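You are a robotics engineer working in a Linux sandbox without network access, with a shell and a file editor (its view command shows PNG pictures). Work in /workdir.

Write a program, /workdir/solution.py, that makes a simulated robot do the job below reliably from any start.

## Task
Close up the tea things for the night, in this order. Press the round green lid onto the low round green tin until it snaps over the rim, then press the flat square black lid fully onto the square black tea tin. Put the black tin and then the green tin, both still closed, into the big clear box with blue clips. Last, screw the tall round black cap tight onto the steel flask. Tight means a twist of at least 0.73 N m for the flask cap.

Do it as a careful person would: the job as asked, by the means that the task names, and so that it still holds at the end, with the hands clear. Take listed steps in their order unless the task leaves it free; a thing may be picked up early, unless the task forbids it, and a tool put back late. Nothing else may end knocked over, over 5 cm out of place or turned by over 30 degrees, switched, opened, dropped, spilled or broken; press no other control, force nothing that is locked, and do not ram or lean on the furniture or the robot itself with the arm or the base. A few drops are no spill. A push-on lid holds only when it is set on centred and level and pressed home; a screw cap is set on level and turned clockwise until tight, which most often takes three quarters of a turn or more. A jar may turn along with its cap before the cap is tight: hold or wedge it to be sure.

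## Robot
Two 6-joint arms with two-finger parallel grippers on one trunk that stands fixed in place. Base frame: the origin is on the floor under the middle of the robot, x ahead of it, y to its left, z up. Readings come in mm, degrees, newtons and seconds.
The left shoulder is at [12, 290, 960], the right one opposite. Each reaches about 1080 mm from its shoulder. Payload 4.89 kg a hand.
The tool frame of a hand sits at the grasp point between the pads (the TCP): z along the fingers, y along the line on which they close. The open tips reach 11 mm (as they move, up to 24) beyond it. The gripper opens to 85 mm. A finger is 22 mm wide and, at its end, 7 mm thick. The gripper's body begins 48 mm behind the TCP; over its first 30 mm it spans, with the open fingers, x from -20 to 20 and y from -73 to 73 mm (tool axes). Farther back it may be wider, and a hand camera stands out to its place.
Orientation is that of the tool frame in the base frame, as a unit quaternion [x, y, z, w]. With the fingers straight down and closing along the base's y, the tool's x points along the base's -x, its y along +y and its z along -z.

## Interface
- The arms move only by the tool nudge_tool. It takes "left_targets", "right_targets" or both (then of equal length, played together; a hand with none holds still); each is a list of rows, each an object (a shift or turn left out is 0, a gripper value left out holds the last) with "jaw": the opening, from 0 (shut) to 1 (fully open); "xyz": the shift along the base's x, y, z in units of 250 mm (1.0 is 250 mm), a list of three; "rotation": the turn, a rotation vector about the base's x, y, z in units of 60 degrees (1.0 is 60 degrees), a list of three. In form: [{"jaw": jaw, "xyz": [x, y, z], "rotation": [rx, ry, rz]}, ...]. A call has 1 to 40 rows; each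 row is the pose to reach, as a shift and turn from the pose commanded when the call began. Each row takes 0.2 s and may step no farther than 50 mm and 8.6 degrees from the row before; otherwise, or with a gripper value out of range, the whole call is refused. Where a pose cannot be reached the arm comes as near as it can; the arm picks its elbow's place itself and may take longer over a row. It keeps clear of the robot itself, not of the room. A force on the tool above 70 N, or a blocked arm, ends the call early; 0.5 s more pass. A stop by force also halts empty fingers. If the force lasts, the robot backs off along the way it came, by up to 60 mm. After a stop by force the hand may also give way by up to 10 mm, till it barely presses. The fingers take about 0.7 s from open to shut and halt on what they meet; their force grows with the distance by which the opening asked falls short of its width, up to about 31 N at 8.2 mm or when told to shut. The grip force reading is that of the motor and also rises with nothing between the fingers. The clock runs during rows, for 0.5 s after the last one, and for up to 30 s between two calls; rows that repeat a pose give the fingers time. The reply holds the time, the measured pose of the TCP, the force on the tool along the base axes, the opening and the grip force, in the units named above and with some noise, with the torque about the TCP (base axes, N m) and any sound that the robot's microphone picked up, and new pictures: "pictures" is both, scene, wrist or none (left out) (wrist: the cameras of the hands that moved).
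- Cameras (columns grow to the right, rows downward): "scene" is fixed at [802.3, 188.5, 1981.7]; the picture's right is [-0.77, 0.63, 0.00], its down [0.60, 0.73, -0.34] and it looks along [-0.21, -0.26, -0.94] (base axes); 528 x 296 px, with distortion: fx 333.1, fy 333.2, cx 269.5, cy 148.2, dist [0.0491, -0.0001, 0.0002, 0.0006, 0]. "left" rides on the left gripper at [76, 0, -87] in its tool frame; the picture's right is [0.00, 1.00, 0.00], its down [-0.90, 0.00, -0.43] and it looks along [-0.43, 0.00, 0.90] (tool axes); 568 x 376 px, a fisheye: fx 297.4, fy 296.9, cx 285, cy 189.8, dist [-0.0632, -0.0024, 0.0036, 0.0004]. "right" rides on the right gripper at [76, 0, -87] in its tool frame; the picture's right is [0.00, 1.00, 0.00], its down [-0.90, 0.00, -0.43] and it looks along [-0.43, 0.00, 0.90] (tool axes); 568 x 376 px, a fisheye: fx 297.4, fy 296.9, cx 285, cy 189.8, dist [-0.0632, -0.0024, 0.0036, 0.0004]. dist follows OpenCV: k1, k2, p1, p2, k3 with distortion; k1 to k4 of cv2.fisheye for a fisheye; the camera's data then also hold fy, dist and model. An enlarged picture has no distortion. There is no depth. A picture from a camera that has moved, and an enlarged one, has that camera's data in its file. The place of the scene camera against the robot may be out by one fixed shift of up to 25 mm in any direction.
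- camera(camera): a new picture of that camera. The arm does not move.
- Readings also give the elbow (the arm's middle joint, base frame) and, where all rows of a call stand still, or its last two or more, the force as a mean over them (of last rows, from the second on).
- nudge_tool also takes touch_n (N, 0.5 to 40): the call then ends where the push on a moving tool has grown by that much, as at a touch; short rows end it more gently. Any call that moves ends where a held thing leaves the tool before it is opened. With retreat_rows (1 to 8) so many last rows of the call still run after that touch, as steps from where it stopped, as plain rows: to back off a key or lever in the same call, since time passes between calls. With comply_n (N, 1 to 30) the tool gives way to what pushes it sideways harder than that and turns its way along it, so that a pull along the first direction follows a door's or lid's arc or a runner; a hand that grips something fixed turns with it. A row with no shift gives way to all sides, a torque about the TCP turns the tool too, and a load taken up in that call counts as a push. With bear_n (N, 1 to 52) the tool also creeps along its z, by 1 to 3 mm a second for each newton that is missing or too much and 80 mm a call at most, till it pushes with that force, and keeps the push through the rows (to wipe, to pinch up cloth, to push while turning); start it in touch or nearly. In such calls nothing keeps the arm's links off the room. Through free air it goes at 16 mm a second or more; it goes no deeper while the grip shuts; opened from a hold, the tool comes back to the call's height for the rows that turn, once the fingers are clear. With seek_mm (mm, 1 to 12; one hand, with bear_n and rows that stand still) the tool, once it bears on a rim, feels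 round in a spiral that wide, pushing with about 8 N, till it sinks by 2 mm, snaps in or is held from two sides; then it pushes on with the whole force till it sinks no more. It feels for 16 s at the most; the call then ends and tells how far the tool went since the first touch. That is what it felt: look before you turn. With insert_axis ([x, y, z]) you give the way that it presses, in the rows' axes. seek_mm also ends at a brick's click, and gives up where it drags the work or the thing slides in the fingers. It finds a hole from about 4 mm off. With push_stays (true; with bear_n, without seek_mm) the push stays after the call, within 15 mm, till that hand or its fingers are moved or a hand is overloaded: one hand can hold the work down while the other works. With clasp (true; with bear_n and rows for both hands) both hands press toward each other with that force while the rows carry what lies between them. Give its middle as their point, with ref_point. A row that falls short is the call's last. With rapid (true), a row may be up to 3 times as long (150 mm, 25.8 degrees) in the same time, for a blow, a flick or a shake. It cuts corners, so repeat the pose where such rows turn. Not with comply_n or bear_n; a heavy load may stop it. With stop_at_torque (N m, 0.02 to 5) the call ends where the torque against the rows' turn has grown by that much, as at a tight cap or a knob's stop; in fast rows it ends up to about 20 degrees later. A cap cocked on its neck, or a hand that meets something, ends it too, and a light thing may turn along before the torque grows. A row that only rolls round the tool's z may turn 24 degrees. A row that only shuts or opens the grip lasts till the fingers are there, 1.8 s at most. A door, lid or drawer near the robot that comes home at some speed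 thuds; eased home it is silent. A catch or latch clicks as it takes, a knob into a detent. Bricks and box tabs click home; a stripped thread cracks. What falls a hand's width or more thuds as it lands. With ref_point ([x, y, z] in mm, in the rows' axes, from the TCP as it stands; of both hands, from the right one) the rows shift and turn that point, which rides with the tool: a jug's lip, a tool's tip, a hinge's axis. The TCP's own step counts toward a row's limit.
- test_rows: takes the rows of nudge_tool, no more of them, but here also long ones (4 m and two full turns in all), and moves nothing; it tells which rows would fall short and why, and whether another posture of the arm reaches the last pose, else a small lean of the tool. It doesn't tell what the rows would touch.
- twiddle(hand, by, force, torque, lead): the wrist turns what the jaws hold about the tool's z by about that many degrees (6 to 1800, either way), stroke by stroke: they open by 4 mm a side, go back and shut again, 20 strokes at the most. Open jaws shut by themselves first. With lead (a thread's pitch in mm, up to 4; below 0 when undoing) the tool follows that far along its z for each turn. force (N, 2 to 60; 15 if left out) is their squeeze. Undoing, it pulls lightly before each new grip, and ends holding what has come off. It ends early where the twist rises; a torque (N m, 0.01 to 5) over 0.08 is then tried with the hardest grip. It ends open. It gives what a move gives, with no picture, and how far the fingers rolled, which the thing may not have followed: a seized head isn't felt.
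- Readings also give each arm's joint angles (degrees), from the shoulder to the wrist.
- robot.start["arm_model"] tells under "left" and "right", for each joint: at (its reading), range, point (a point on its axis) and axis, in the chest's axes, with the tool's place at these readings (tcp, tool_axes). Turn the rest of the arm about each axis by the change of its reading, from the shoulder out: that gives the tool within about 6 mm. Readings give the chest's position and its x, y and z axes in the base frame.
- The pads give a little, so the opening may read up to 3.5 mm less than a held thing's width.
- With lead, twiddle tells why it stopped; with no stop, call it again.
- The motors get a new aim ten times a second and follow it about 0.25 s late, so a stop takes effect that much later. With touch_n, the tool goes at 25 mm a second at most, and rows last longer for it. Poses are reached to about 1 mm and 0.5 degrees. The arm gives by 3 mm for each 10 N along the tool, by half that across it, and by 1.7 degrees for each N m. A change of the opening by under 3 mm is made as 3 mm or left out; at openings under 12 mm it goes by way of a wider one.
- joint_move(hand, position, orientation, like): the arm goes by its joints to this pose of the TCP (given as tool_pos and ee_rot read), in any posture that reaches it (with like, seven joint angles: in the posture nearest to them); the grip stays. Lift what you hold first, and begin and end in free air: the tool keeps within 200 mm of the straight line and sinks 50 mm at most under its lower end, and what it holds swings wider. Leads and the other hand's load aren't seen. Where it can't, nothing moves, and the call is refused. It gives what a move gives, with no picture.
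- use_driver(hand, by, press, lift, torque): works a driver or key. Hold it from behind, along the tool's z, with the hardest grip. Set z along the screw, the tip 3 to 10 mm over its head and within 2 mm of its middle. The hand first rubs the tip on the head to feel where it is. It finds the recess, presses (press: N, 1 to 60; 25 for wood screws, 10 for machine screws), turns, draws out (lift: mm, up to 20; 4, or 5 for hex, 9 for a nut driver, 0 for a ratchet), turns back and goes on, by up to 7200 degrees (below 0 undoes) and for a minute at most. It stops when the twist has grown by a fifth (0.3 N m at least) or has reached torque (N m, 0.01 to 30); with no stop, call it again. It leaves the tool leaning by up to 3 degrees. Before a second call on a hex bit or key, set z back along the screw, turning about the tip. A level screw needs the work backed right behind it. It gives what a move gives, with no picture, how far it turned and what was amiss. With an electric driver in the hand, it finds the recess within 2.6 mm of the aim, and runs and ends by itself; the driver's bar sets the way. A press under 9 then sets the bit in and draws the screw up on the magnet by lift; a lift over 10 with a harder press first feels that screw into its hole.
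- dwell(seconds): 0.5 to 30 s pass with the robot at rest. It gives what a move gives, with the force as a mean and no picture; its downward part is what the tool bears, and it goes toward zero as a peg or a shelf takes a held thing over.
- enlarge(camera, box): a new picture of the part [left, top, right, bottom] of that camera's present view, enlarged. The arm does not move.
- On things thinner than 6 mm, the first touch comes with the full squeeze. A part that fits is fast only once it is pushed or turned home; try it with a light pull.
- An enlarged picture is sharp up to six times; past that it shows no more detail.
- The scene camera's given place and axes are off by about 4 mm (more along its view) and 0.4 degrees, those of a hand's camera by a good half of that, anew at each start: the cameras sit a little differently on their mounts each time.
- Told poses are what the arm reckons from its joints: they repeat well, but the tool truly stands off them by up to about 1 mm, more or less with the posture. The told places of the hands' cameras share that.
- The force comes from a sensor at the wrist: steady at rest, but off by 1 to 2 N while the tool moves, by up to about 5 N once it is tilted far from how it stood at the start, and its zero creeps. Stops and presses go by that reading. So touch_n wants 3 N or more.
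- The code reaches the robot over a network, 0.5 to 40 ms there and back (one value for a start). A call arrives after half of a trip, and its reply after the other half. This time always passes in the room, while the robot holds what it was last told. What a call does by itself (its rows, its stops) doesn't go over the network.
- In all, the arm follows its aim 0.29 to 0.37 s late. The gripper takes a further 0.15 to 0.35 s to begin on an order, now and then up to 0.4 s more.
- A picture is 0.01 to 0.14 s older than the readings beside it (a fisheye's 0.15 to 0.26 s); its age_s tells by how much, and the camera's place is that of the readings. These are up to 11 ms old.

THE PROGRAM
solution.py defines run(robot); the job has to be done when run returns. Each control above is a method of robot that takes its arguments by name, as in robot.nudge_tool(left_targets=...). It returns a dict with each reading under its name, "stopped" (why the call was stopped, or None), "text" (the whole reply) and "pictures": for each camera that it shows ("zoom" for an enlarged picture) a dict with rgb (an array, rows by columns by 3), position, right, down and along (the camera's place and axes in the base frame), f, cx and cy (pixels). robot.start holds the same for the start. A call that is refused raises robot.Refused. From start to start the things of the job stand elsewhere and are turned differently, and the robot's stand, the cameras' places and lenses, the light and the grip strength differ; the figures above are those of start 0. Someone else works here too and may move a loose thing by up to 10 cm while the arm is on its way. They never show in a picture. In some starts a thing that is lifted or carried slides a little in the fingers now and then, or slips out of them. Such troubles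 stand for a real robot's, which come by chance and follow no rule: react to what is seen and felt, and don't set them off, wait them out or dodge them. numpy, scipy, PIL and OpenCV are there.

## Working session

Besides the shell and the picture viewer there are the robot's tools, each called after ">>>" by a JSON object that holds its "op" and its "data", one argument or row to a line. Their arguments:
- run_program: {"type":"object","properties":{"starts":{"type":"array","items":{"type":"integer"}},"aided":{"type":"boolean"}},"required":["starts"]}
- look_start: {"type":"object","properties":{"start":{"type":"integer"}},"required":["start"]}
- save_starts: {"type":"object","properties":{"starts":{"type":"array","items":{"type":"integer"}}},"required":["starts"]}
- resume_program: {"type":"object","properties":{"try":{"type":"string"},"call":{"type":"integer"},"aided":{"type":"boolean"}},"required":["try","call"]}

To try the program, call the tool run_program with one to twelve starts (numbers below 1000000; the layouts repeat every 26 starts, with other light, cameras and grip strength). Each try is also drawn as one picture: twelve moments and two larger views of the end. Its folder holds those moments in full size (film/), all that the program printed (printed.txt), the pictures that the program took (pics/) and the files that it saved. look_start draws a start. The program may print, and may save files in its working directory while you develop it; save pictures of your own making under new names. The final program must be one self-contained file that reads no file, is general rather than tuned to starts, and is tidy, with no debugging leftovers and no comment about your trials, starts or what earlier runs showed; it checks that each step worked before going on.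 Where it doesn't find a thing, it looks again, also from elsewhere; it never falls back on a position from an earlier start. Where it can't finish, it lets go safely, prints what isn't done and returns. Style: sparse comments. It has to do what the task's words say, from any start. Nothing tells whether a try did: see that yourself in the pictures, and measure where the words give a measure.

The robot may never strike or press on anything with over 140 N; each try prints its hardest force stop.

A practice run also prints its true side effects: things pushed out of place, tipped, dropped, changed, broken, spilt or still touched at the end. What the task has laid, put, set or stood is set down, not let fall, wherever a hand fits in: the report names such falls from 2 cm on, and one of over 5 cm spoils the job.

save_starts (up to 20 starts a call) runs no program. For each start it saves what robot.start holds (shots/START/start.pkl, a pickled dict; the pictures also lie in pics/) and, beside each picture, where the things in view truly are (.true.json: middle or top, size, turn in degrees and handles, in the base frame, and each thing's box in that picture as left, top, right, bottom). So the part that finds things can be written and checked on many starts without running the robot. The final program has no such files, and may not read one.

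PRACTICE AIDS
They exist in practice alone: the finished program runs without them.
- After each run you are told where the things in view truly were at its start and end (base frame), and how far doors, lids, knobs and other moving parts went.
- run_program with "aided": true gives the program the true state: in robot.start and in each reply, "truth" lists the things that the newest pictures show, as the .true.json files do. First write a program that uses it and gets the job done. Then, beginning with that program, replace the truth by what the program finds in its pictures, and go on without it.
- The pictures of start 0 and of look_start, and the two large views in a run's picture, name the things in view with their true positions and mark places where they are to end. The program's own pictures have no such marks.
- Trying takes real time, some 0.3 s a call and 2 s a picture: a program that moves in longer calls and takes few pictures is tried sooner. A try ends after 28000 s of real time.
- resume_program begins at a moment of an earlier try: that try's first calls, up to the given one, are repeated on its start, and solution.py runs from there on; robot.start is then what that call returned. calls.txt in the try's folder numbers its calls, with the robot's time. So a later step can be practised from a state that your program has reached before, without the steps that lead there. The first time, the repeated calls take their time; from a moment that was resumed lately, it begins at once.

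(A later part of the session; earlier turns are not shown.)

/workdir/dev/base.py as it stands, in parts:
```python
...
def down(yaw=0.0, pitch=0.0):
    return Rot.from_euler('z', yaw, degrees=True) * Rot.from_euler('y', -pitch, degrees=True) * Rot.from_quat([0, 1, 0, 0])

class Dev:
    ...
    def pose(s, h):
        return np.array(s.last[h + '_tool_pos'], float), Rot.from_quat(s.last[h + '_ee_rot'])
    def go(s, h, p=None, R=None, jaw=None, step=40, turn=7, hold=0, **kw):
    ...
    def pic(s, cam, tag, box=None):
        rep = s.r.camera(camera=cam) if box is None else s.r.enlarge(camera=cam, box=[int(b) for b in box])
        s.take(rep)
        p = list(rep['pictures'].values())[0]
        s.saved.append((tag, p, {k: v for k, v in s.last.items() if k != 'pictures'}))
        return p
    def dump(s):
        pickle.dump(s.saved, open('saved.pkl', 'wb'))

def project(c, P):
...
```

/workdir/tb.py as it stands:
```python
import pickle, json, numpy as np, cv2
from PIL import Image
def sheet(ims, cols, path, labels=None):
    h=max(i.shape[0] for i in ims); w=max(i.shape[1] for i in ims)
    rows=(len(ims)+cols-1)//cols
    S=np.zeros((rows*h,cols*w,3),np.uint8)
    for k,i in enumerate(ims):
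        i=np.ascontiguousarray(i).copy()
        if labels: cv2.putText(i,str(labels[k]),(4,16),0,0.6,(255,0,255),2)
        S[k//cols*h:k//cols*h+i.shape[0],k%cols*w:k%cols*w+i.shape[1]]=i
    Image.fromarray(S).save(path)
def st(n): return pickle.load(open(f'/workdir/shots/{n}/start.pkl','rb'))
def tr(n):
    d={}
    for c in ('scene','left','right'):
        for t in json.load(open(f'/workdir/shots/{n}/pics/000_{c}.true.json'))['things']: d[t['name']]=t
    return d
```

>>> {"op": "run_program", "data": {
  "starts": [0],
  "aided": true
}}

```text
start 0: the program ran to its end; ended at 38 s after 32 calls; force stops 0; side effects: none; picture: runs/002_start0/film.png
truly, at the start (base frame, mm): matcha tin middle [563.0, 86.0, 872.0], turned -176.0 degrees; tea tin middle [753.0, 196.0, 906.0], turned 65.0 degrees; clip box middle [796.0, -350.0, 900.0], turned -90.0 degrees; steel flask middle [939.0, -90.0, 990.0], turned 61.0 degrees
truly, at the end (base frame, mm): matcha tin middle [563.0, 86.0, 872.0], turned -176.0 degrees; tea tin middle [753.0, 196.0, 906.0], turned 65.0 degrees; clip box middle [796.0, -350.0, 900.0], turned -90.0 degrees; steel flask middle [939.0, -90.0, 990.0], turned 61.0 degrees; left box clip middle [800.0, -236.0, 922.0], turned to 196.7 degrees (shut 0.0, open 198.0); flask cap middle [750.0, -120.0, 873.0], turned -90.0 degrees; lid middle [650.0, 270.0, 859.0], turned -90.0 degrees; black straw middle [869.0, -343.0, 864.0], turned -50.0 degrees; black straw middle [860.0, -350.0, 864.0], turned -50.0 degrees; black straw middle [847.0, -352.0, 864.0], turned -52.0 degrees; paper-wrapped straw middle [822.0, -349.0, 857.0], turned 0.0 degrees; matcha tin lid middle [600.0, -40.0, 856.0], turned -90.0 degrees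; black straw middle [833.0, -363.0, 857.0], turned 2.0 degrees
truly, parts that move: middle bench drawer slides from 0 (shut) to 340 (open) mm: 0 at the start, 0 to 0 on the way, 0 at the end; left box clip turns from 0 (shut) to 198 (open) degrees: 196.7 at the start, 196.7 to 196.7 on the way, 196.7 at the end; left bench drawer slides from 0 (shut) to 340 (open) mm: 0 at the start, 0 to 0 on the way, 0 at the end; right box clip turns from 0 (shut) to 198 (open) degrees: 196.7 at the start, 196.7 to 196.7 on the way, 196.7 at the end
50.0, 896.0]}, {'name': 'lid', 'centre': [650.0, 270.0, 859.0], 'size': [82.0, 82.0, 18.0], 'yaw': -90.0, 'tilt': 0, 'foot_top_z': [850.0, 868.0]}]
[{'name': 'matcha tin', 'centre': [563.0, 86.0, 872.0], 'size': [72.0, 72.0, 44.0], 'yaw': -176.0, 'tilt': 0, 'foot_top_z': [850.0, 894.0]}, {'name': 'tea tin', 'centre': [753.0, 196.0, 906.0], 'size': [74.0, 74.0, 113.0], 'yaw': 65.0, 'tilt': 0, 'foot_top_z': [850.0, 963.0]}, {'name': 'clip box', 'centre': [796.0, -350.0, 900.0], 'size': [226.0, 336.0, 100.0], 'yaw': -90.0, 'tilt': 0, 'foot_top_z': [850.0, 950.0]}, {'name': 'steel flask', 'centre': [939.0, -90.0, 990.0], 'size': [78.0, 78.0, 280.0], 'yaw': 61.0, 'tilt': 0, 'foot_top_z': [850.0, 1130.0]}, {'name': 'flask cap', 'centre': [750.0, -120.0, 873.0], 'size': [75.0, 75.0, 46.0], 'yaw': -90.0, 'tilt': 0, 'foot_top_z': [850.0, 896.0]}, {'name': 'left box clip', 'centre': [800.0, -236.0, 922.0], 'handles': [[800.0, -242.0, 916.0]], 'moves': 'turns', 'axis': [-1.0, 0.0, 0.0], 'pivot': [800.0, -234.0, 936.0], 'now': 196.7, 'shut_open': [0.0, 198.0]}, {'name': 'matcha tin lid', 'centre': [600.0, -40.0, 856.0], 'size': [79.0, 78.0, 13.0], 'yaw': -90.0, 'tilt': 0, 'foot_top_z': [850.0, 863.0]}, {'name': 'paper-wrapped straw', 'centre': [822.0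, -349.0, 857.0], 'size': [215.0, 12.0, 7.0], 'yaw': 0.0, 'tilt': 0, 'foot_top_z': [854.0, 861.0]}, {'name': 'black straw', 'centre': [847.0, -352.0, 864.0], 'size': [200.0, 8.0, 7.0], 'yaw': -52.0, 'tilt': 0, 'foot_top_z': [861.0, 868.0]}, {'name': 'black straw', 'centre': [869.0, -343.0, 864.0], 'size': [200.0, 8.0, 7.0], 'yaw': -50.0, 'tilt': 5, 'foot_top_z': [854.0, 875.0]}, {'name': 'black straw', 'centre': [860.0, -350.0, 864.0], 'size': [200.0, 8.0, 7.0], 'yaw': -50.0, 'tilt': 0, 'foot_top_z': [861.0, 868.0]}, {'name': 'black straw', 'centre': [833.0, -363.0, 857.0], 'size': [200.0, 8.0, 7.0], 'yaw': 2.0, 'tilt': 0, 'foot_top_z': [854.0, 861.0]}, {'name': 'china spoon', 'centre': [728.0, -386.0, 859.0], 'size': [122.0, 27.0, 10.0], 'yaw': 178.0, 'tilt': 0, 'foot_top_z': [854.0, 864.0]}, {'name': 'paper-wrapped straw', 'centre': [825.0, -393.0, 857.0], 'size': [215.0, 12.0, 7.0], 'yaw': 11.0, 'tilt': 0, 'foot_top_z': [854.0, 861.0]}, {'name': 'paper-wrapped straw', 'centre': [828.0, -407.0, 857.0], 'size': [215.0, 12.0, 7.0], 'yaw': 11.0, 'tilt': 0, 'foot_top_z': [854.0, 861.0]}, {'name': 'lid', 'centre': [650.0, 270.0, 859.0], 'size': [82.0, 82.0, 18.0], 'yaw': -90.0, 'tilt': 0, 'foot_top_z': [850.0, 868.0]}]
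taken
```

```bash
cd /workdir; ls runs/002_start0 runs/002_start0/*/ ; cat runs/002_start0/calls.txt | cut -c1-200 | head -40; grep -v "'name'" runs/002_start0/printed.txt; python3 -c "
from tb import *
S=pickle.load(open('runs/002_start0/saved.pkl','rb'))
for t,p,l in S: print(t,p['rgb'].shape)
sheet([p['rgb'] for t,p,l in S if not t.endswith('z')],3,'pics/a.png',[t for t,p,l in S if not t.endswith('z')])
sheet([p['rgb'] for t,p,l in S if t.endswith('z')],3,'pics/b.png',[t for t,p,l in S if t.endswith('z')])
"
```

```text
runs/002_start0:
calls.txt
film
film.png
pics
printed.txt
saved.pkl
solution.py

runs/002_start0/film/:
00_0s.png
01_6s.png
02_6s.png
03_12s.png
04_18s.png
05_18s.png
06_25s.png
07_25s.png
08_31s.png
09_38s.png
10_38s.png
11_38s.png

runs/002_start0/pics/:
000_left.json
000_left.png
000_right.json
000_right.png
000_scene.json
000_scene.png
005_left.json
005_left.png
006_zoom.json
006_zoom.png
010_left.json
010_left.png
011_zoom.json
011_zoom.png
016_left.json
016_left.png
017_zoom.json
017_zoom.png
022_left.json
022_left.png
023_zoom.json
023_zoom.png
028_right.json
028_right.png
029_zoom.json
029_zoom.png
034_right.json
034_right.png
038_right.json
038_right.png
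1 1.5 s nudge_tool
2 4.2 s nudge_tool
3 5.8 s nudge_tool
4 5.9 s camera
5 5.9 s enlarge
6 7.2 s nudge_tool
7 8.7 s nudge_tool
8 10.5 s nudge_tool
9 10.5 s camera
10 10.6 s enlarge
11 12.1 s nudge_tool
12 14.3 s nudge_tool
13 16.2 s nudge_tool
14 16.2 s camera
15 16.3 s enlarge
16 17.8 s nudge_tool
17 19.4 s nudge_tool
18 20.6 s nudge_tool
19 20.7 s camera
20 20.7 s enlarge
21 22.6 s nudge_tool
22 25.4 s nudge_tool
23 27.3 s nudge_tool
24 27.3 s camera
25 27.4 s enlarge
26 29.1 s nudge_tool
27 30.9 s nudge_tool
28 33.0 s nudge_tool
29 33.0 s camera
30 34.9 s nudge_tool
31 37.6 s nudge_tool
32 37.6 s camera
{'position': array([ 486.3,   86.8, 1050.4]), 'right': array([-1.e-04,  1.e+00, -2.e-04]), 'down': array([9.017e-01, 2.000e-04, 4.322e-01]), 'along': array([ 4.322e-01, -2.000e-04, -9.017e-01]), 'f': 634.9, 'cx': 289.3, 'cy': 278.3, 'age_s': 0.172} (568, 568, 3)
{'position': array([ 523. ,  -39.3, 1020.4]), 'right': array([-6.e-04,  1.e+00,  2.e-04]), 'down': array([9.010e-01, 5.000e-04, 4.338e-01]), 'along': array([ 4.338e-01,  5.000e-04, -9.010e-01]), 'f': 635.2, 'cx': 289.1, 'cy': 280.7, 'age_s': 0.188} (568, 568, 3)
{'position': array([ 574.1,  269.2, 1024.4]), 'right': array([2.0e-04, 1.0e+00, 1.5e-03]), 'down': array([ 9.004e-01, -8.000e-04,  4.352e-01]), 'along': array([ 0.4352,  0.0013, -0.9004]), 'f': 635.9, 'cx': 283.8, 'cy': 283.4, 'age_s': 0.18} (568, 568, 3)
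{'position': array([ 677.9,  197.8, 1121.1]), 'right': array([ 0.0085,  1.    , -0.0026]), 'down': array([ 0.9041, -0.0065,  0.4273]), 'along': array([ 0.4273, -0.0059, -0.9041]), 'f': 635.5, 'cx': 289.3, 'cy': 283.4, 'age_s': 0.178} (568, 568, 3)
taken
taken
gtin (376, 568, 3)
gtinz (568, 568, 3)
glid (376, 568, 3)
glidz (568, 568, 3)
blid (376, 568, 3)
blidz (568, 568, 3)
btin (376, 568, 3)
btinz (568, 568, 3)
box (376, 568, 3)
boxz (568, 568, 3)
cap (376, 568, 3)
flask (376, 568, 3)
```

View /workdir/pics/a.png

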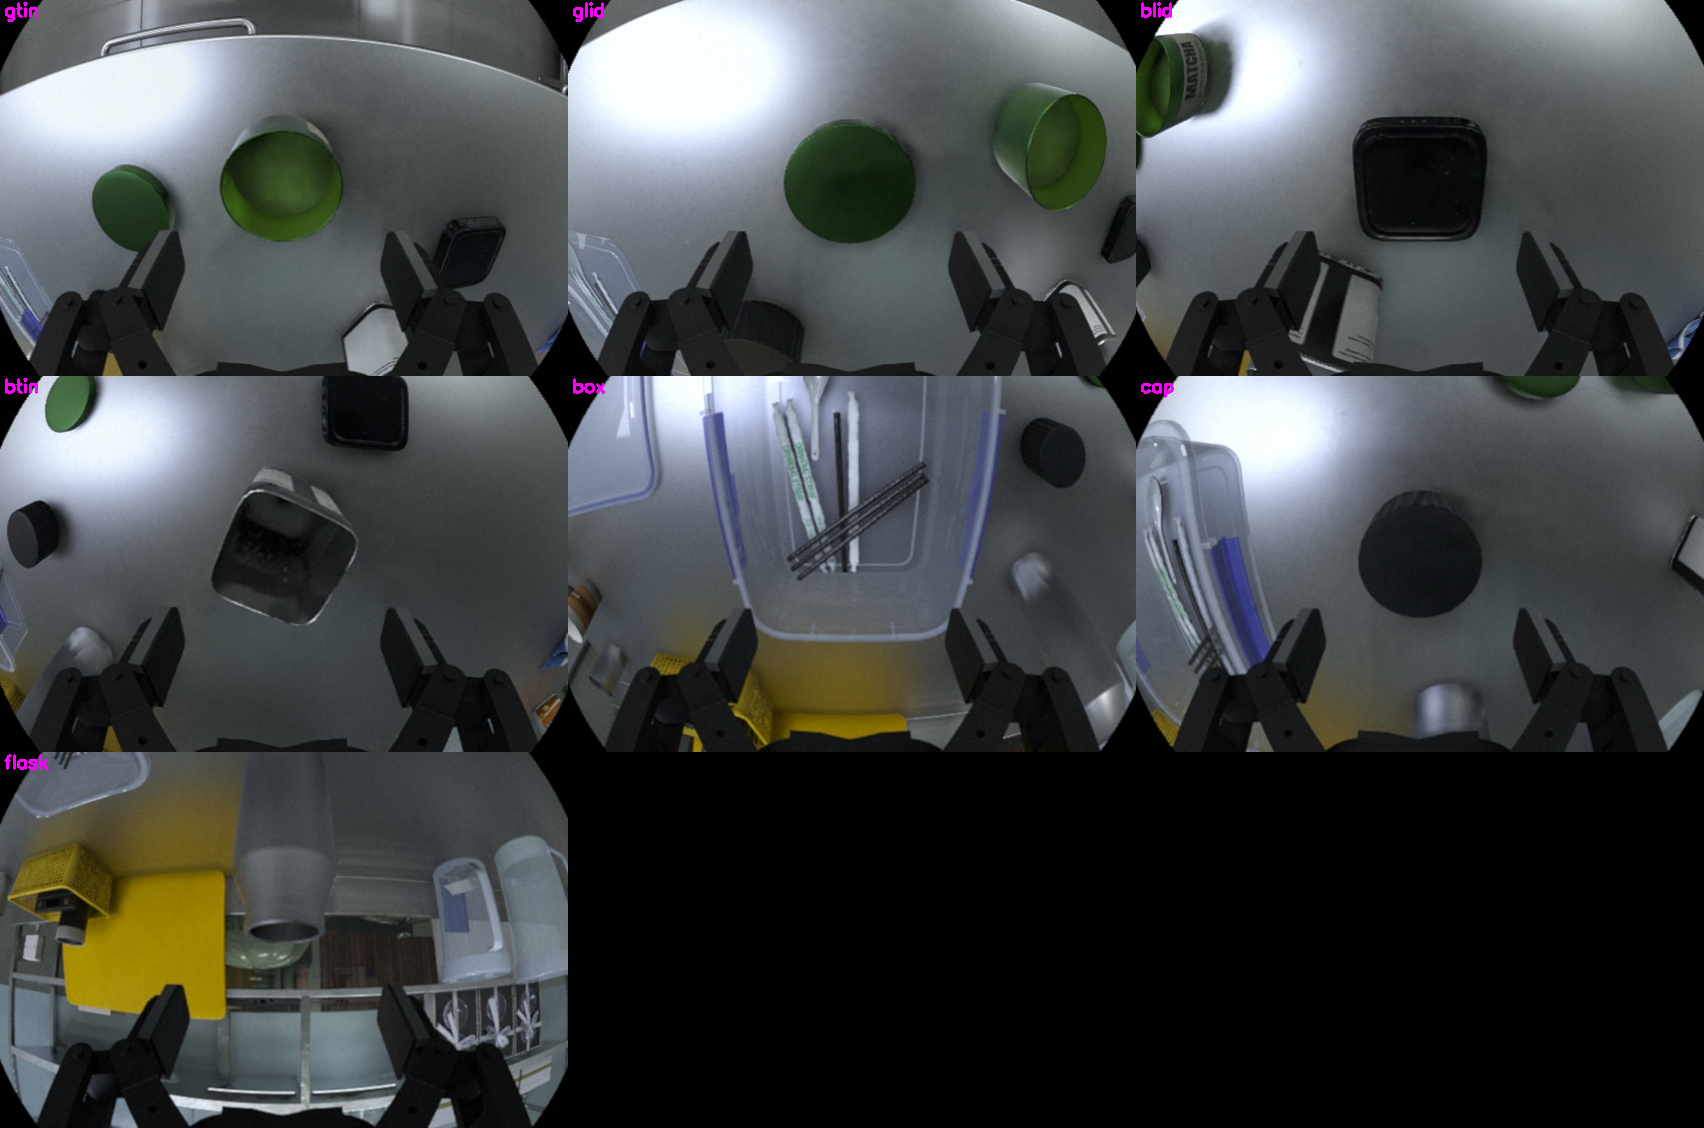

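View /workdir/pics/b.png

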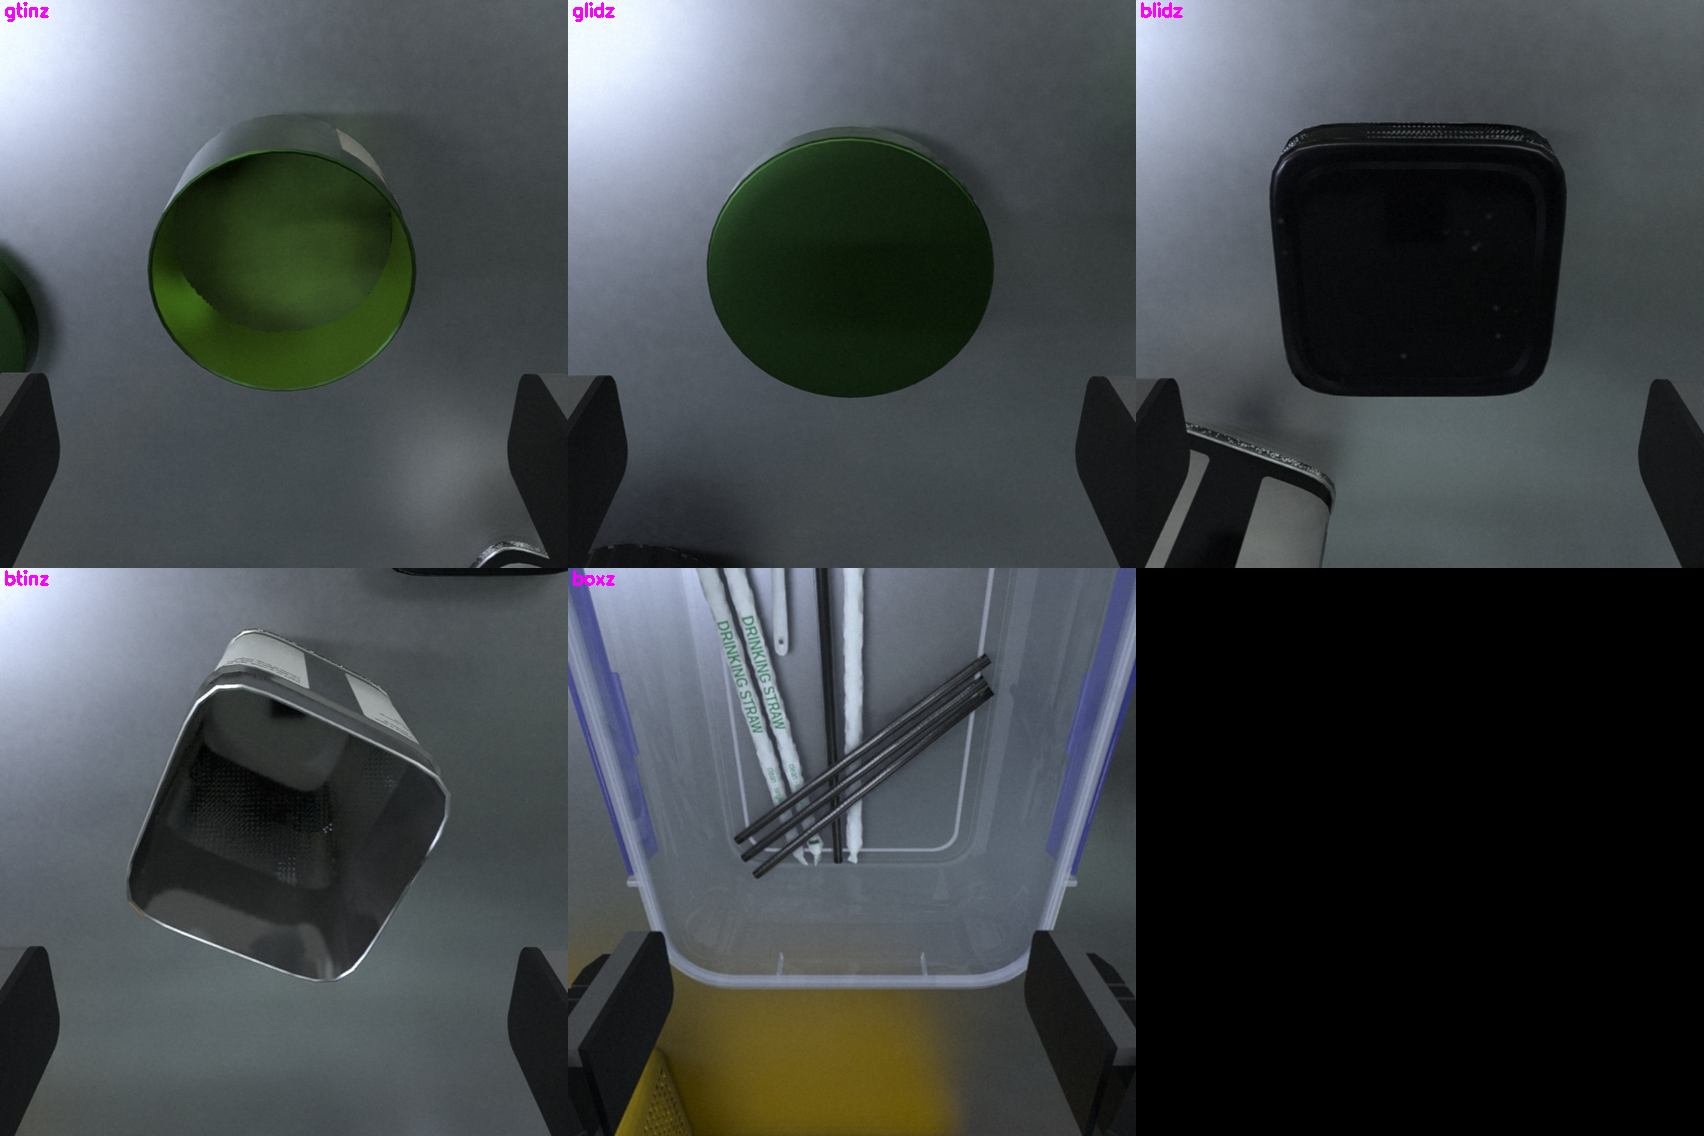

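View /workdir/runs/002_start0/film.png

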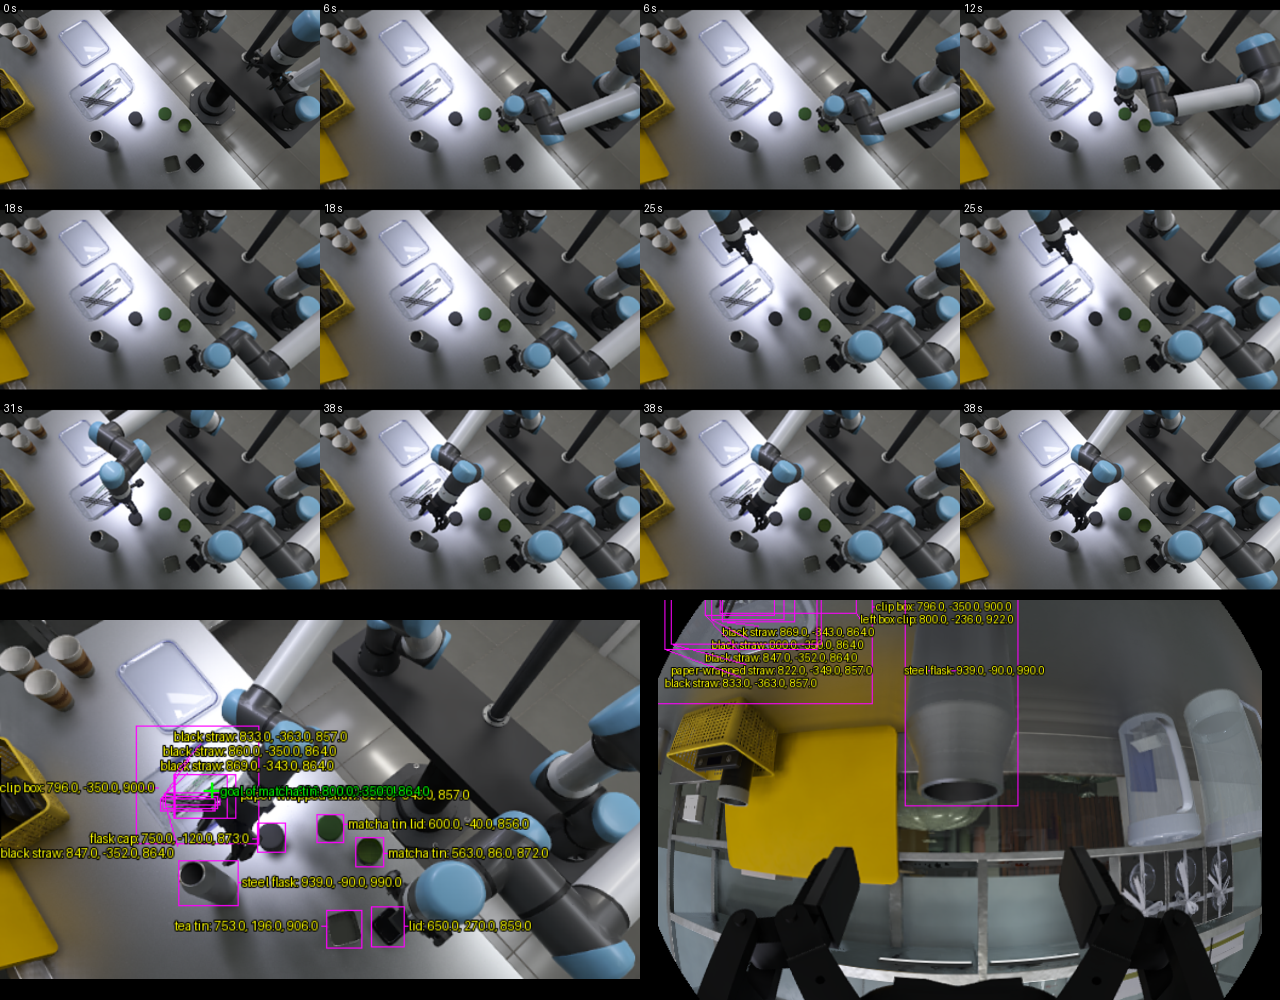

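```bash
cd /workdir; cat dev/base.py > solution.py; cat >> solution.py <<'E'

def brief(rep):
    return ' | '.join(l for l in rep['text'].split('\n') if not any(k in l for k in ('right_', 'chest', 'elbow', 'truth', 'joint')))
def thing(d, name):
    return [t for t in d.last['truth'] if t['name'] == name]

def run(robot):
    d = Dev(robot); h = 'left'
    d.go('right', [450, -150, 1200], down(0))
    d.go(h, [450, 150, 1280], down(-90, 0))
    R = Rot.from_euler('x', -65, degrees=True) * down(-90)
    d.go(h, [450, 120, 1280], R, hold=2)
    d.pic(h, 'hand0')
    d.go('right', None, down(90), hold=2)
    d.pic(h, 'hand90')
    d.go(h, [450, 150, 1280], down(-90, 0))
    d.go('right', [400, -400, 1250], down(0))
    for tag, p in (('glid', (600, -40, 863)), ('gtin', (563, 86, 894)), ('btin', (753, 196, 963)), ('blid', (650, 270, 868))):
        p = np.array(p, float)
        cur = d.pose(h)[0]
        d.go(h, [cur[0], cur[1], max(cur[2], 1060)])
        d.go(h, [p[0], p[1], 1060], down())
        for yaw, dz in ((0, 60), (-90, 60), (0, 150), (90, 150), (90, 60)):
            d.go(h, p + [0, 0, dz], down(yaw) if abs(yaw) < 90 else down(yaw * .999), hold=2)
            c = d.pic(h, tag)
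            u = project(c, p)
            d.pic(h, tag + 'z', [u[0] - 100, u[1] - 100, u[0] + 100, u[1] + 100])
        d.go(h, [p[0], p[1], 1060], down())
    d.dump()
    d.go(h, [600, -40, 1060], down())
    d.go(h, [600, -40, 900], down(), hold=2)
    print(brief(d.go(h, [600, -40, 850], down(), step=5, touch_n=5)))
    p = d.pose(h)[0]
    print(brief(d.go(h, [600, -40, p[2] + 5], down(), hold=2)))
    print(brief(d.go(h, None, down(), jaw=0, hold=3)))
    d.pic(h, 'ggrip')
    print(brief(d.go(h, [600, -40, 940], down(), hold=2)))
    d.pic(h, 'gheld')
    print(thing(d, 'matcha tin lid'))
    print(brief(d.go(h, [503, 86, 940], down(), hold=2)))
    d.pic(h, 'gheld2')
    print(brief(d.go(h, [563, 86, 925], down(), hold=2)))
    d.pic(h, 'gheld3')
    print(brief(d.go(h, [563, 86, 880], down(), step=3, touch_n=4)))
    d.pic(h, 'gtouch')
    print(thing(d, 'matcha tin lid'), thing(d, 'matcha tin'))
    for n in (8, 15, 25, 35):
        print(n, brief(d.go(h, None, None, hold=6, bear_n=n)))
        d.pic(h, 'gpress')
        print(thing(d, 'matcha tin lid'), thing(d, 'matcha tin'))
    print(brief(d.go(h, None, None, jaw=1, hold=3)))
    d.go(h, [563, 86, 960], down(), hold=2)
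    d.pic(h, 'gdone')
    print(thing(d, 'matcha tin lid'), thing(d, 'matcha tin'))
    d.dump()
E
```

```text
(no output)
```

>>> {"op": "run_program", "data": {
  "starts": [0],
  "aided": true
}}

```text
start 0: the program ran to its end; ended at 132 s after 105 calls; force stops 0; side effects: none; picture: runs/003_start0/film.png
truly, at the start (base frame, mm): matcha tin middle [563.0, 86.0, 872.0], turned -176.0 degrees; tea tin middle [753.0, 196.0, 906.0], turned 65.0 degrees; clip box middle [796.0, -350.0, 900.0], turned -90.0 degrees; steel flask middle [939.0, -90.0, 990.0], turned 61.0 degrees
truly, at the end (base frame, mm): matcha tin middle [565.0, 86.0, 872.0], turned -176.0 degrees; tea tin middle [753.0, 196.0, 906.0], turned 65.0 degrees; clip box middle [796.0, -350.0, 900.0], turned -90.0 degrees; steel flask middle [939.0, -90.0, 990.0], turned 61.0 degrees; matcha tin lid middle [565.0, 86.0, 891.0], turned -90.0 degrees; lid middle [650.0, 270.0, 859.0], turned -90.0 degrees; middle bench drawer middle [611.0, -35.0, 724.0], slid to 0.0 (shut 0.0, open 340.0); flask cap middle [750.0, -120.0, 873.0], turned -90.0 degrees; left box clip middle [800.0, -236.0, 922.0], turned to 196.7 degrees (shut 0.0, open 198.0)
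truly, parts that move: left box clip turns from 0 (shut) to 198 (open) degrees: 196.7 at the start, 196.7 to 196.7 on the way, 196.7 at the end; middle bench drawer slides from 0 (shut) to 340 (open) mm: 0 at the start, 0 to 0 on the way, 0 at the end; left bench drawer slides from 0 (shut) to 340 (open) mm: 0 at the start, 0 to 0 on the way, 0 at the end
left_moment: [0.04, -0.03, 0.02] | left_grip_width: 79.2 | left_finger_force: 31.1
[{'name': 'matcha tin lid', 'centre': [565.0, 86.0, 891.0], 'size': [79.0, 78.0, 13.0], 'yaw': -90.0, 'tilt': 0, 'foot_top_z': [885.0, 898.0]}] [{'name': 'matcha tin', 'centre': [565.0, 86.0, 872.0], 'size': [72.0, 72.0, 44.0], 'yaw': -176.0, 'tilt': 0, 'foot_top_z': [850.0, 894.0]}]
15 t: 123.4 | left_tool_pos: [564.2, 86.0, 900.5] | left_ee_rot: [0.0, 1.0, 0.0, 0.002] | left_ft_force: [-1.2, 0.0, 14.7] | left_mean force: [-1.44, 0.06, 13.64] | left_moment: [-0.03, -0.05, -0.01] | left_grip_width: 79.2 | left_finger_force: 31.0
[{'name': 'matcha tin lid', 'centre': [565.0, 86.0, 891.0], 'size': [79.0, 78.0, 13.0], 'yaw': -90.0, 'tilt': 0, 'foot_top_z': [885.0, 898.0]}] [{'name': 'matcha tin', 'centre': [565.0, 86.0, 872.0], 'size': [72.0, 72.0, 44.0], 'yaw': -176.0, 'tilt': 0, 'foot_top_z': [850.0, 894.0]}]
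25 t: 125.5 | left_tool_pos: [564.5, 85.7, 887.7] | left_ee_rot: [-0.001, 1.0, 0.0, 0.002] | left_ft_force: [-1.6, 2.0, 14.5] | left_mean force: [-1.18, 1.73, 14.83] | left_moment: [0.04, -0.19, 0.0] | left_grip_width: 79.2 | left_finger_force: 29.5
[{'name': 'matcha tin lid', 'centre': [565.0, 86.0, 891.0], 'size': [79.0, 78.0, 13.0], 'yaw': -90.0, 'tilt': 0, 'foot_top_z': [885.0, 898.0]}] [{'name': 'matcha tin', 'centre': [565.0, 86.0, 872.0], 'size': [72.0, 72.0, 44.0], 'yaw': -176.0, 'tilt': 0, 'foot_top_z': [850.0, 894.0]}]
35 t: 127.6 | left_tool_pos: [564.9, 85.4, 863.7] | left_ee_rot: [-0.001, 1.0, 0.0, 0.003] | left_ft_force: [-3.9, 1.1, 22.4] | left_mean force: [-1.29, 1.89, 16.33] | left_moment: [0.02, -0.1, 0.01] | left_grip_width: 80.4 | left_finger_force: 28.7
[{'name': 'matcha tin lid', 'centre': [565.0, 86.0, 891.0], 'size': [79.0, 78.0, 13.0], 'yaw': -90.0, 'tilt': 0, 'foot_top_z': [885.0, 898.0]}] [{'name': 'matcha tin', 'centre': [565.0, 86.0, 872.0], 'size': [72.0, 72.0, 44.0], 'yaw': -176.0, 'tilt': 0, 'foot_top_z': [850.0, 894.0]}]
t: 129.9 | left_tool_pos: [564.9, 85.4, 863.9] | left_ee_rot: [0.0, 1.0, 0.0, 0.002] | left_ft_force: [-0.6, 0.3, 0.0] | left_mean force: [-0.69, 0.14, 0.18] | left_moment: [-0.06, -0.09, 0.0] | left_grip_width: 85.2 | left_finger_force: 0.1
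[{'name': 'matcha tin lid', 'centre': [565.0, 86.0, 891.0], 'size': [79.0, 78.0, 13.0], 'yaw': -90.0, 'tilt': 0, 'foot_top_z': [885.0, 898.0]}] [{'name': 'matcha tin', 'centre': [565.0, 86.0, 872.0], 'size': [72.0, 72.0, 44.0], 'yaw': -176.0, 'tilt': 0, 'foot_top_z': [850.0, 894.0]}]
```

```bash
cd /workdir; tail -n +1 runs/003_start0/printed.txt | sed "s/left_//g; s/'size': [^]]*],//g" | head -18; python3 -c "
from tb import *
S=pickle.load(open('runs/003_start0/saved.pkl','rb'))
K=[s for s in S if s[0][:4] in ('hand','ggri','ghel','gtou','gpre','gdon')]
sheet([p['rgb'] for t,p,l in K],3,'pics/a.png',[t for t,p,l in K])
"
```

```text
STOP stopped in row 10 (left hand): the force on the tool changed by as much as was asked; the commanded pose now lies on the row's line, as far along as the tool got
t: 108.2 | tool_pos: [600.4, -40.2, 861.2] | ee_rot: [0.0, 1.0, 0.0, -0.001] | ft_force: [-1.0, -0.3, 0.2] | moment: [-0.02, -0.19, 0.0] | grip_width: 85.2 | finger_force: 0.1 | stopped in row 10 (left hand): the force on the tool changed by as much as was asked; the commanded pose now lies on the row's line, as far along as the tool got
t: 109.5 | tool_pos: [599.3, -39.8, 866.4] | ee_rot: [0.0, 1.0, -0.004, 0.003] | ft_force: [-0.5, 0.2, -1.1] | mean force: [-0.58, 0.1, -0.85] | moment: [-0.05, -0.07, -0.02] | grip_width: 85.2 | finger_force: 0.0
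t: 111.6 | tool_pos: [599.3, -39.8, 866.5] | ee_rot: [0.0, 1.0, 0.002, -0.003] | ft_force: [-1.1, -0.1, -1.0] | mean force: [-0.91, 0.07, -0.44] | moment: [0.01, -0.17, -0.01] | grip_width: 79.2 | finger_force: 30.6
t: 113.1 | tool_pos: [599.3, -39.9, 939.8] | ee_rot: [0.0, 1.0, -0.002, 0.001] | ft_force: [-0.9, 0.1, -0.9] | mean force: [-1.19, 0.17, -0.07] | moment: [-0.02, -0.13, -0.02] | grip_width: 79.2 | finger_force: 30.5
[{'name': 'matcha tin lid', 'centre': [600.0, -40.0, 930.0],  'yaw': -90.0, 'tilt': 0, 'foot_top_z': [923.0, 937.0]}]
t: 115.0 | tool_pos: [503.2, 86.0, 939.3] | ee_rot: [0.0, 1.0, 0.001, -0.002] | ft_force: [0.0, -0.4, -0.2] | mean force: [-1.02, 0.32, -0.53] | moment: [0.04, 0.0, -0.01] | grip_width: 79.2 | finger_force: 30.7
t: 116.5 | tool_pos: [563.7, 86.0, 925.3] | ee_rot: [0.0, 1.0, 0.0, 0.003] | ft_force: [-1.0, 0.0, -0.8] | mean force: [-0.17, -0.12, -0.61] | moment: [-0.02, -0.13, -0.02] | grip_width: 79.2 | finger_force: 30.0
STOP stopped in row 11 (left hand): the force on the tool changed by as much as was asked; the commanded pose now lies on the row's line, as far along as the tool got
t: 119.2 | tool_pos: [563.7, 85.9, 901.4] | ee_rot: [0.0, 1.0, 0.0, 0.002] | ft_force: [0.0, 0.5, -0.5] | moment: [-0.07, 0.0, 0.0] | grip_width: 79.2 | finger_force: 30.8 | heard: snap | stopped in row 11 (left hand): the force on the tool changed by as much as was asked; the commanded pose now lies on the row's line, as far along as the tool got
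[{'name': 'matcha tin lid', 'centre': [564.0, 86.0, 892.0],  'yaw': -90.0, 'tilt': 0, 'foot_top_z': [885.0, 898.0]}] [{'name': 'matcha tin', 'centre': [564.0, 86.0, 872.0],  'yaw': -176.0, 'tilt': 0, 'foot_top_z': [850.0, 895.0]}]
8 t: 121.3 | tool_pos: [564.1, 85.7, 901.1] | ee_rot: [-0.001, 1.0, 0.002, 0.003] | ft_force: [-2.4, 1.0, 9.0] | mean force: [-2.2, 0.62, 7.48] | moment: [0.04, -0.03, 0.02] | grip_width: 79.2 | finger_force: 31.1
[{'name': 'matcha tin lid', 'centre': [565.0, 86.0, 891.0],  'yaw': -90.0, 'tilt': 0, 'foot_top_z': [885.0, 898.0]}] [{'name': 'matcha tin', 'centre': [565.0, 86.0, 872.0],  'yaw': -176.0, 'tilt': 0, 'foot_top_z': [850.0, 894.0]}]
15 t: 123.4 | tool_pos: [564.2, 86.0, 900.5] | ee_rot: [0.0, 1.0, 0.0, 0.002] | ft_force: [-1.2, 0.0, 14.7] | mean force: [-1.44, 0.06, 13.64] | moment: [-0.03, -0.05, -0.01] | grip_width: 79.2 | finger_force: 31.0
[{'name': 'matcha tin lid', 'centre': [565.0, 86.0, 891.0],  'yaw': -90.0, 'tilt': 0, 'foot_top_z': [885.0, 898.0]}] [{'name': 'matcha tin', 'centre': [565.0, 86.0, 872.0],  'yaw': -176.0, 'tilt': 0, 'foot_top_z': [850.0, 894.0]}]
25 t: 125.5 | tool_pos: [564.5, 85.7, 887.7] | ee_rot: [-0.001, 1.0, 0.0, 0.002] | ft_force: [-1.6, 2.0, 14.5] | mean force: [-1.18, 1.73, 14.83] | moment: [0.04, -0.19, 0.0] | grip_width: 79.2 | finger_force: 29.5
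[{'name': 'matcha tin lid', 'centre': [565.0, 86.0, 891.0],  'yaw': -90.0, 'tilt': 0, 'foot_top_z': [885.0, 898.0]}] [{'name': 'matcha tin', 'centre': [565.0, 86.0, 872.0],  'yaw': -176.0, 'tilt': 0, 'foot_top_z': [850.0, 894.0]}]
35 t: 127.6 | tool_pos: [564.9, 85.4, 863.7] | ee_rot: [-0.001, 1.0, 0.0, 0.003] | ft_force: [-3.9, 1.1, 22.4] | mean force: [-1.29, 1.89, 16.33] | moment: [0.02, -0.1, 0.01] | grip_width: 80.4 | finger_force: 28.7
```

View /workdir/pics/a.png

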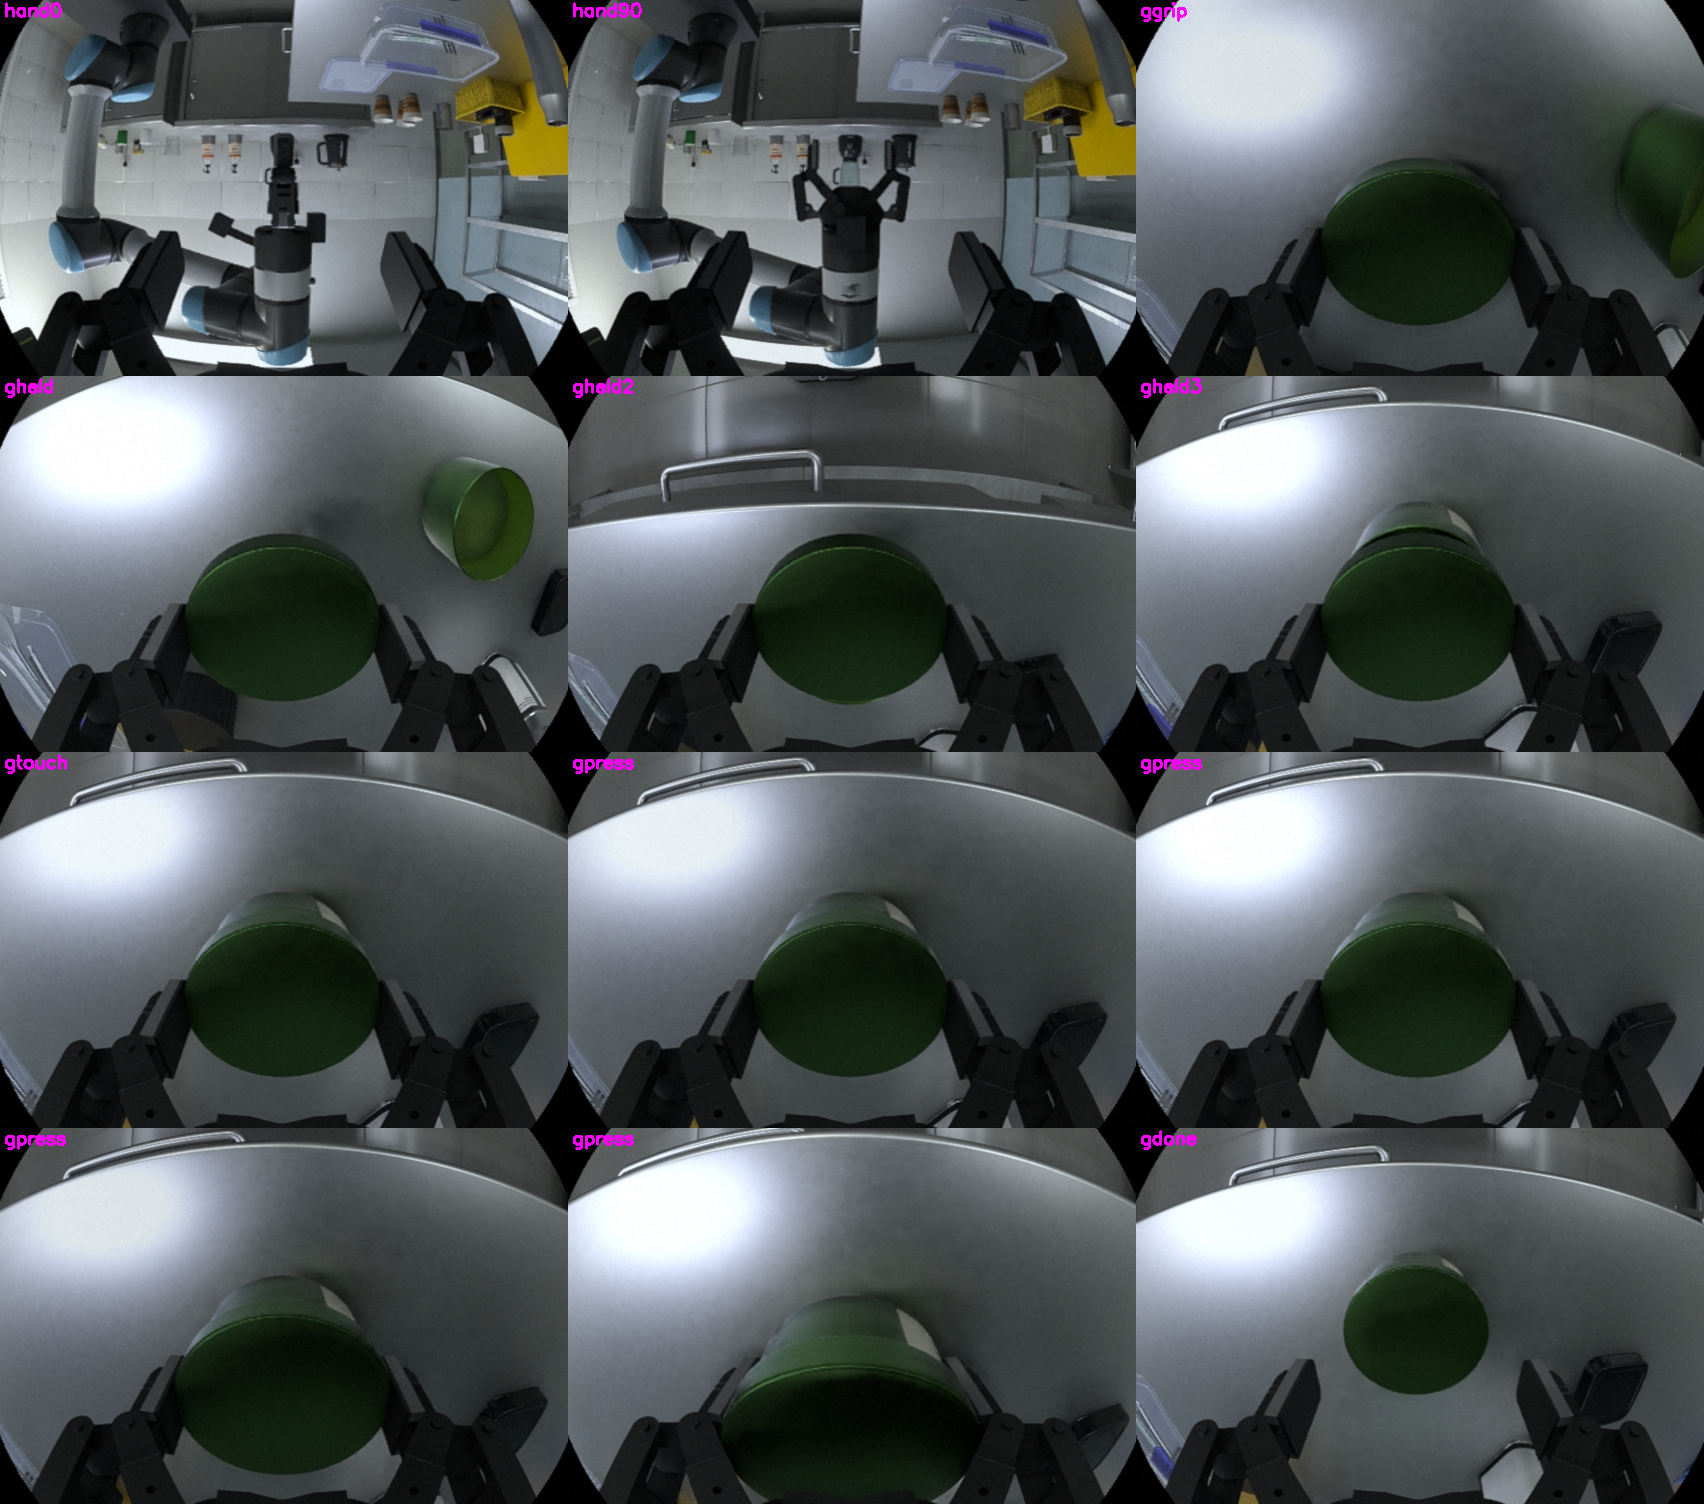

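```bash
cd /workdir; cat > dev/t1.py <<'E'
import sys; sys.path[:0]=['/workdir','/workdir/dev']
from tb import *; from base import *
S=pickle.load(open('runs/003_start0/saved.pkl','rb'))
out=[]
for t,c,l in S[:2]:
    p=np.array(l['right_tool_pos'])
    a,b=np.meshgrid(np.arange(-250,150,.5),np.arange(340,-40,-.5))
    P=p+np.stack([a,0*a,b],-1)
    u=project(c,P).astype(np.float32)
    im=cv2.remap(c['rgb'],u[...,0],u[...,1],cv2.INTER_CUBIC)
    im=(255*(im/255.)**.6).astype(np.uint8)
    for x in range(-250,150,50):
        cv2.line(im,((x+250)*2,0),((x+250)*2,760),(255,255,0),1); cv2.putText(im,str(x),((x+250)*2+2,750),0,.4,(255,0,0))
    for z in range(0,340,50):
        cv2.line(im,(0,(340-z)*2),(800,(340-z)*2),(255,255,0),1); cv2.putText(im,str(z),(2,(340-z)*2-2),0,.4,(255,0,0))
    out.append(im)
sheet(out,2,'pics/a.png')
E
python3 dev/t1.py
```

```text
(no output)
```

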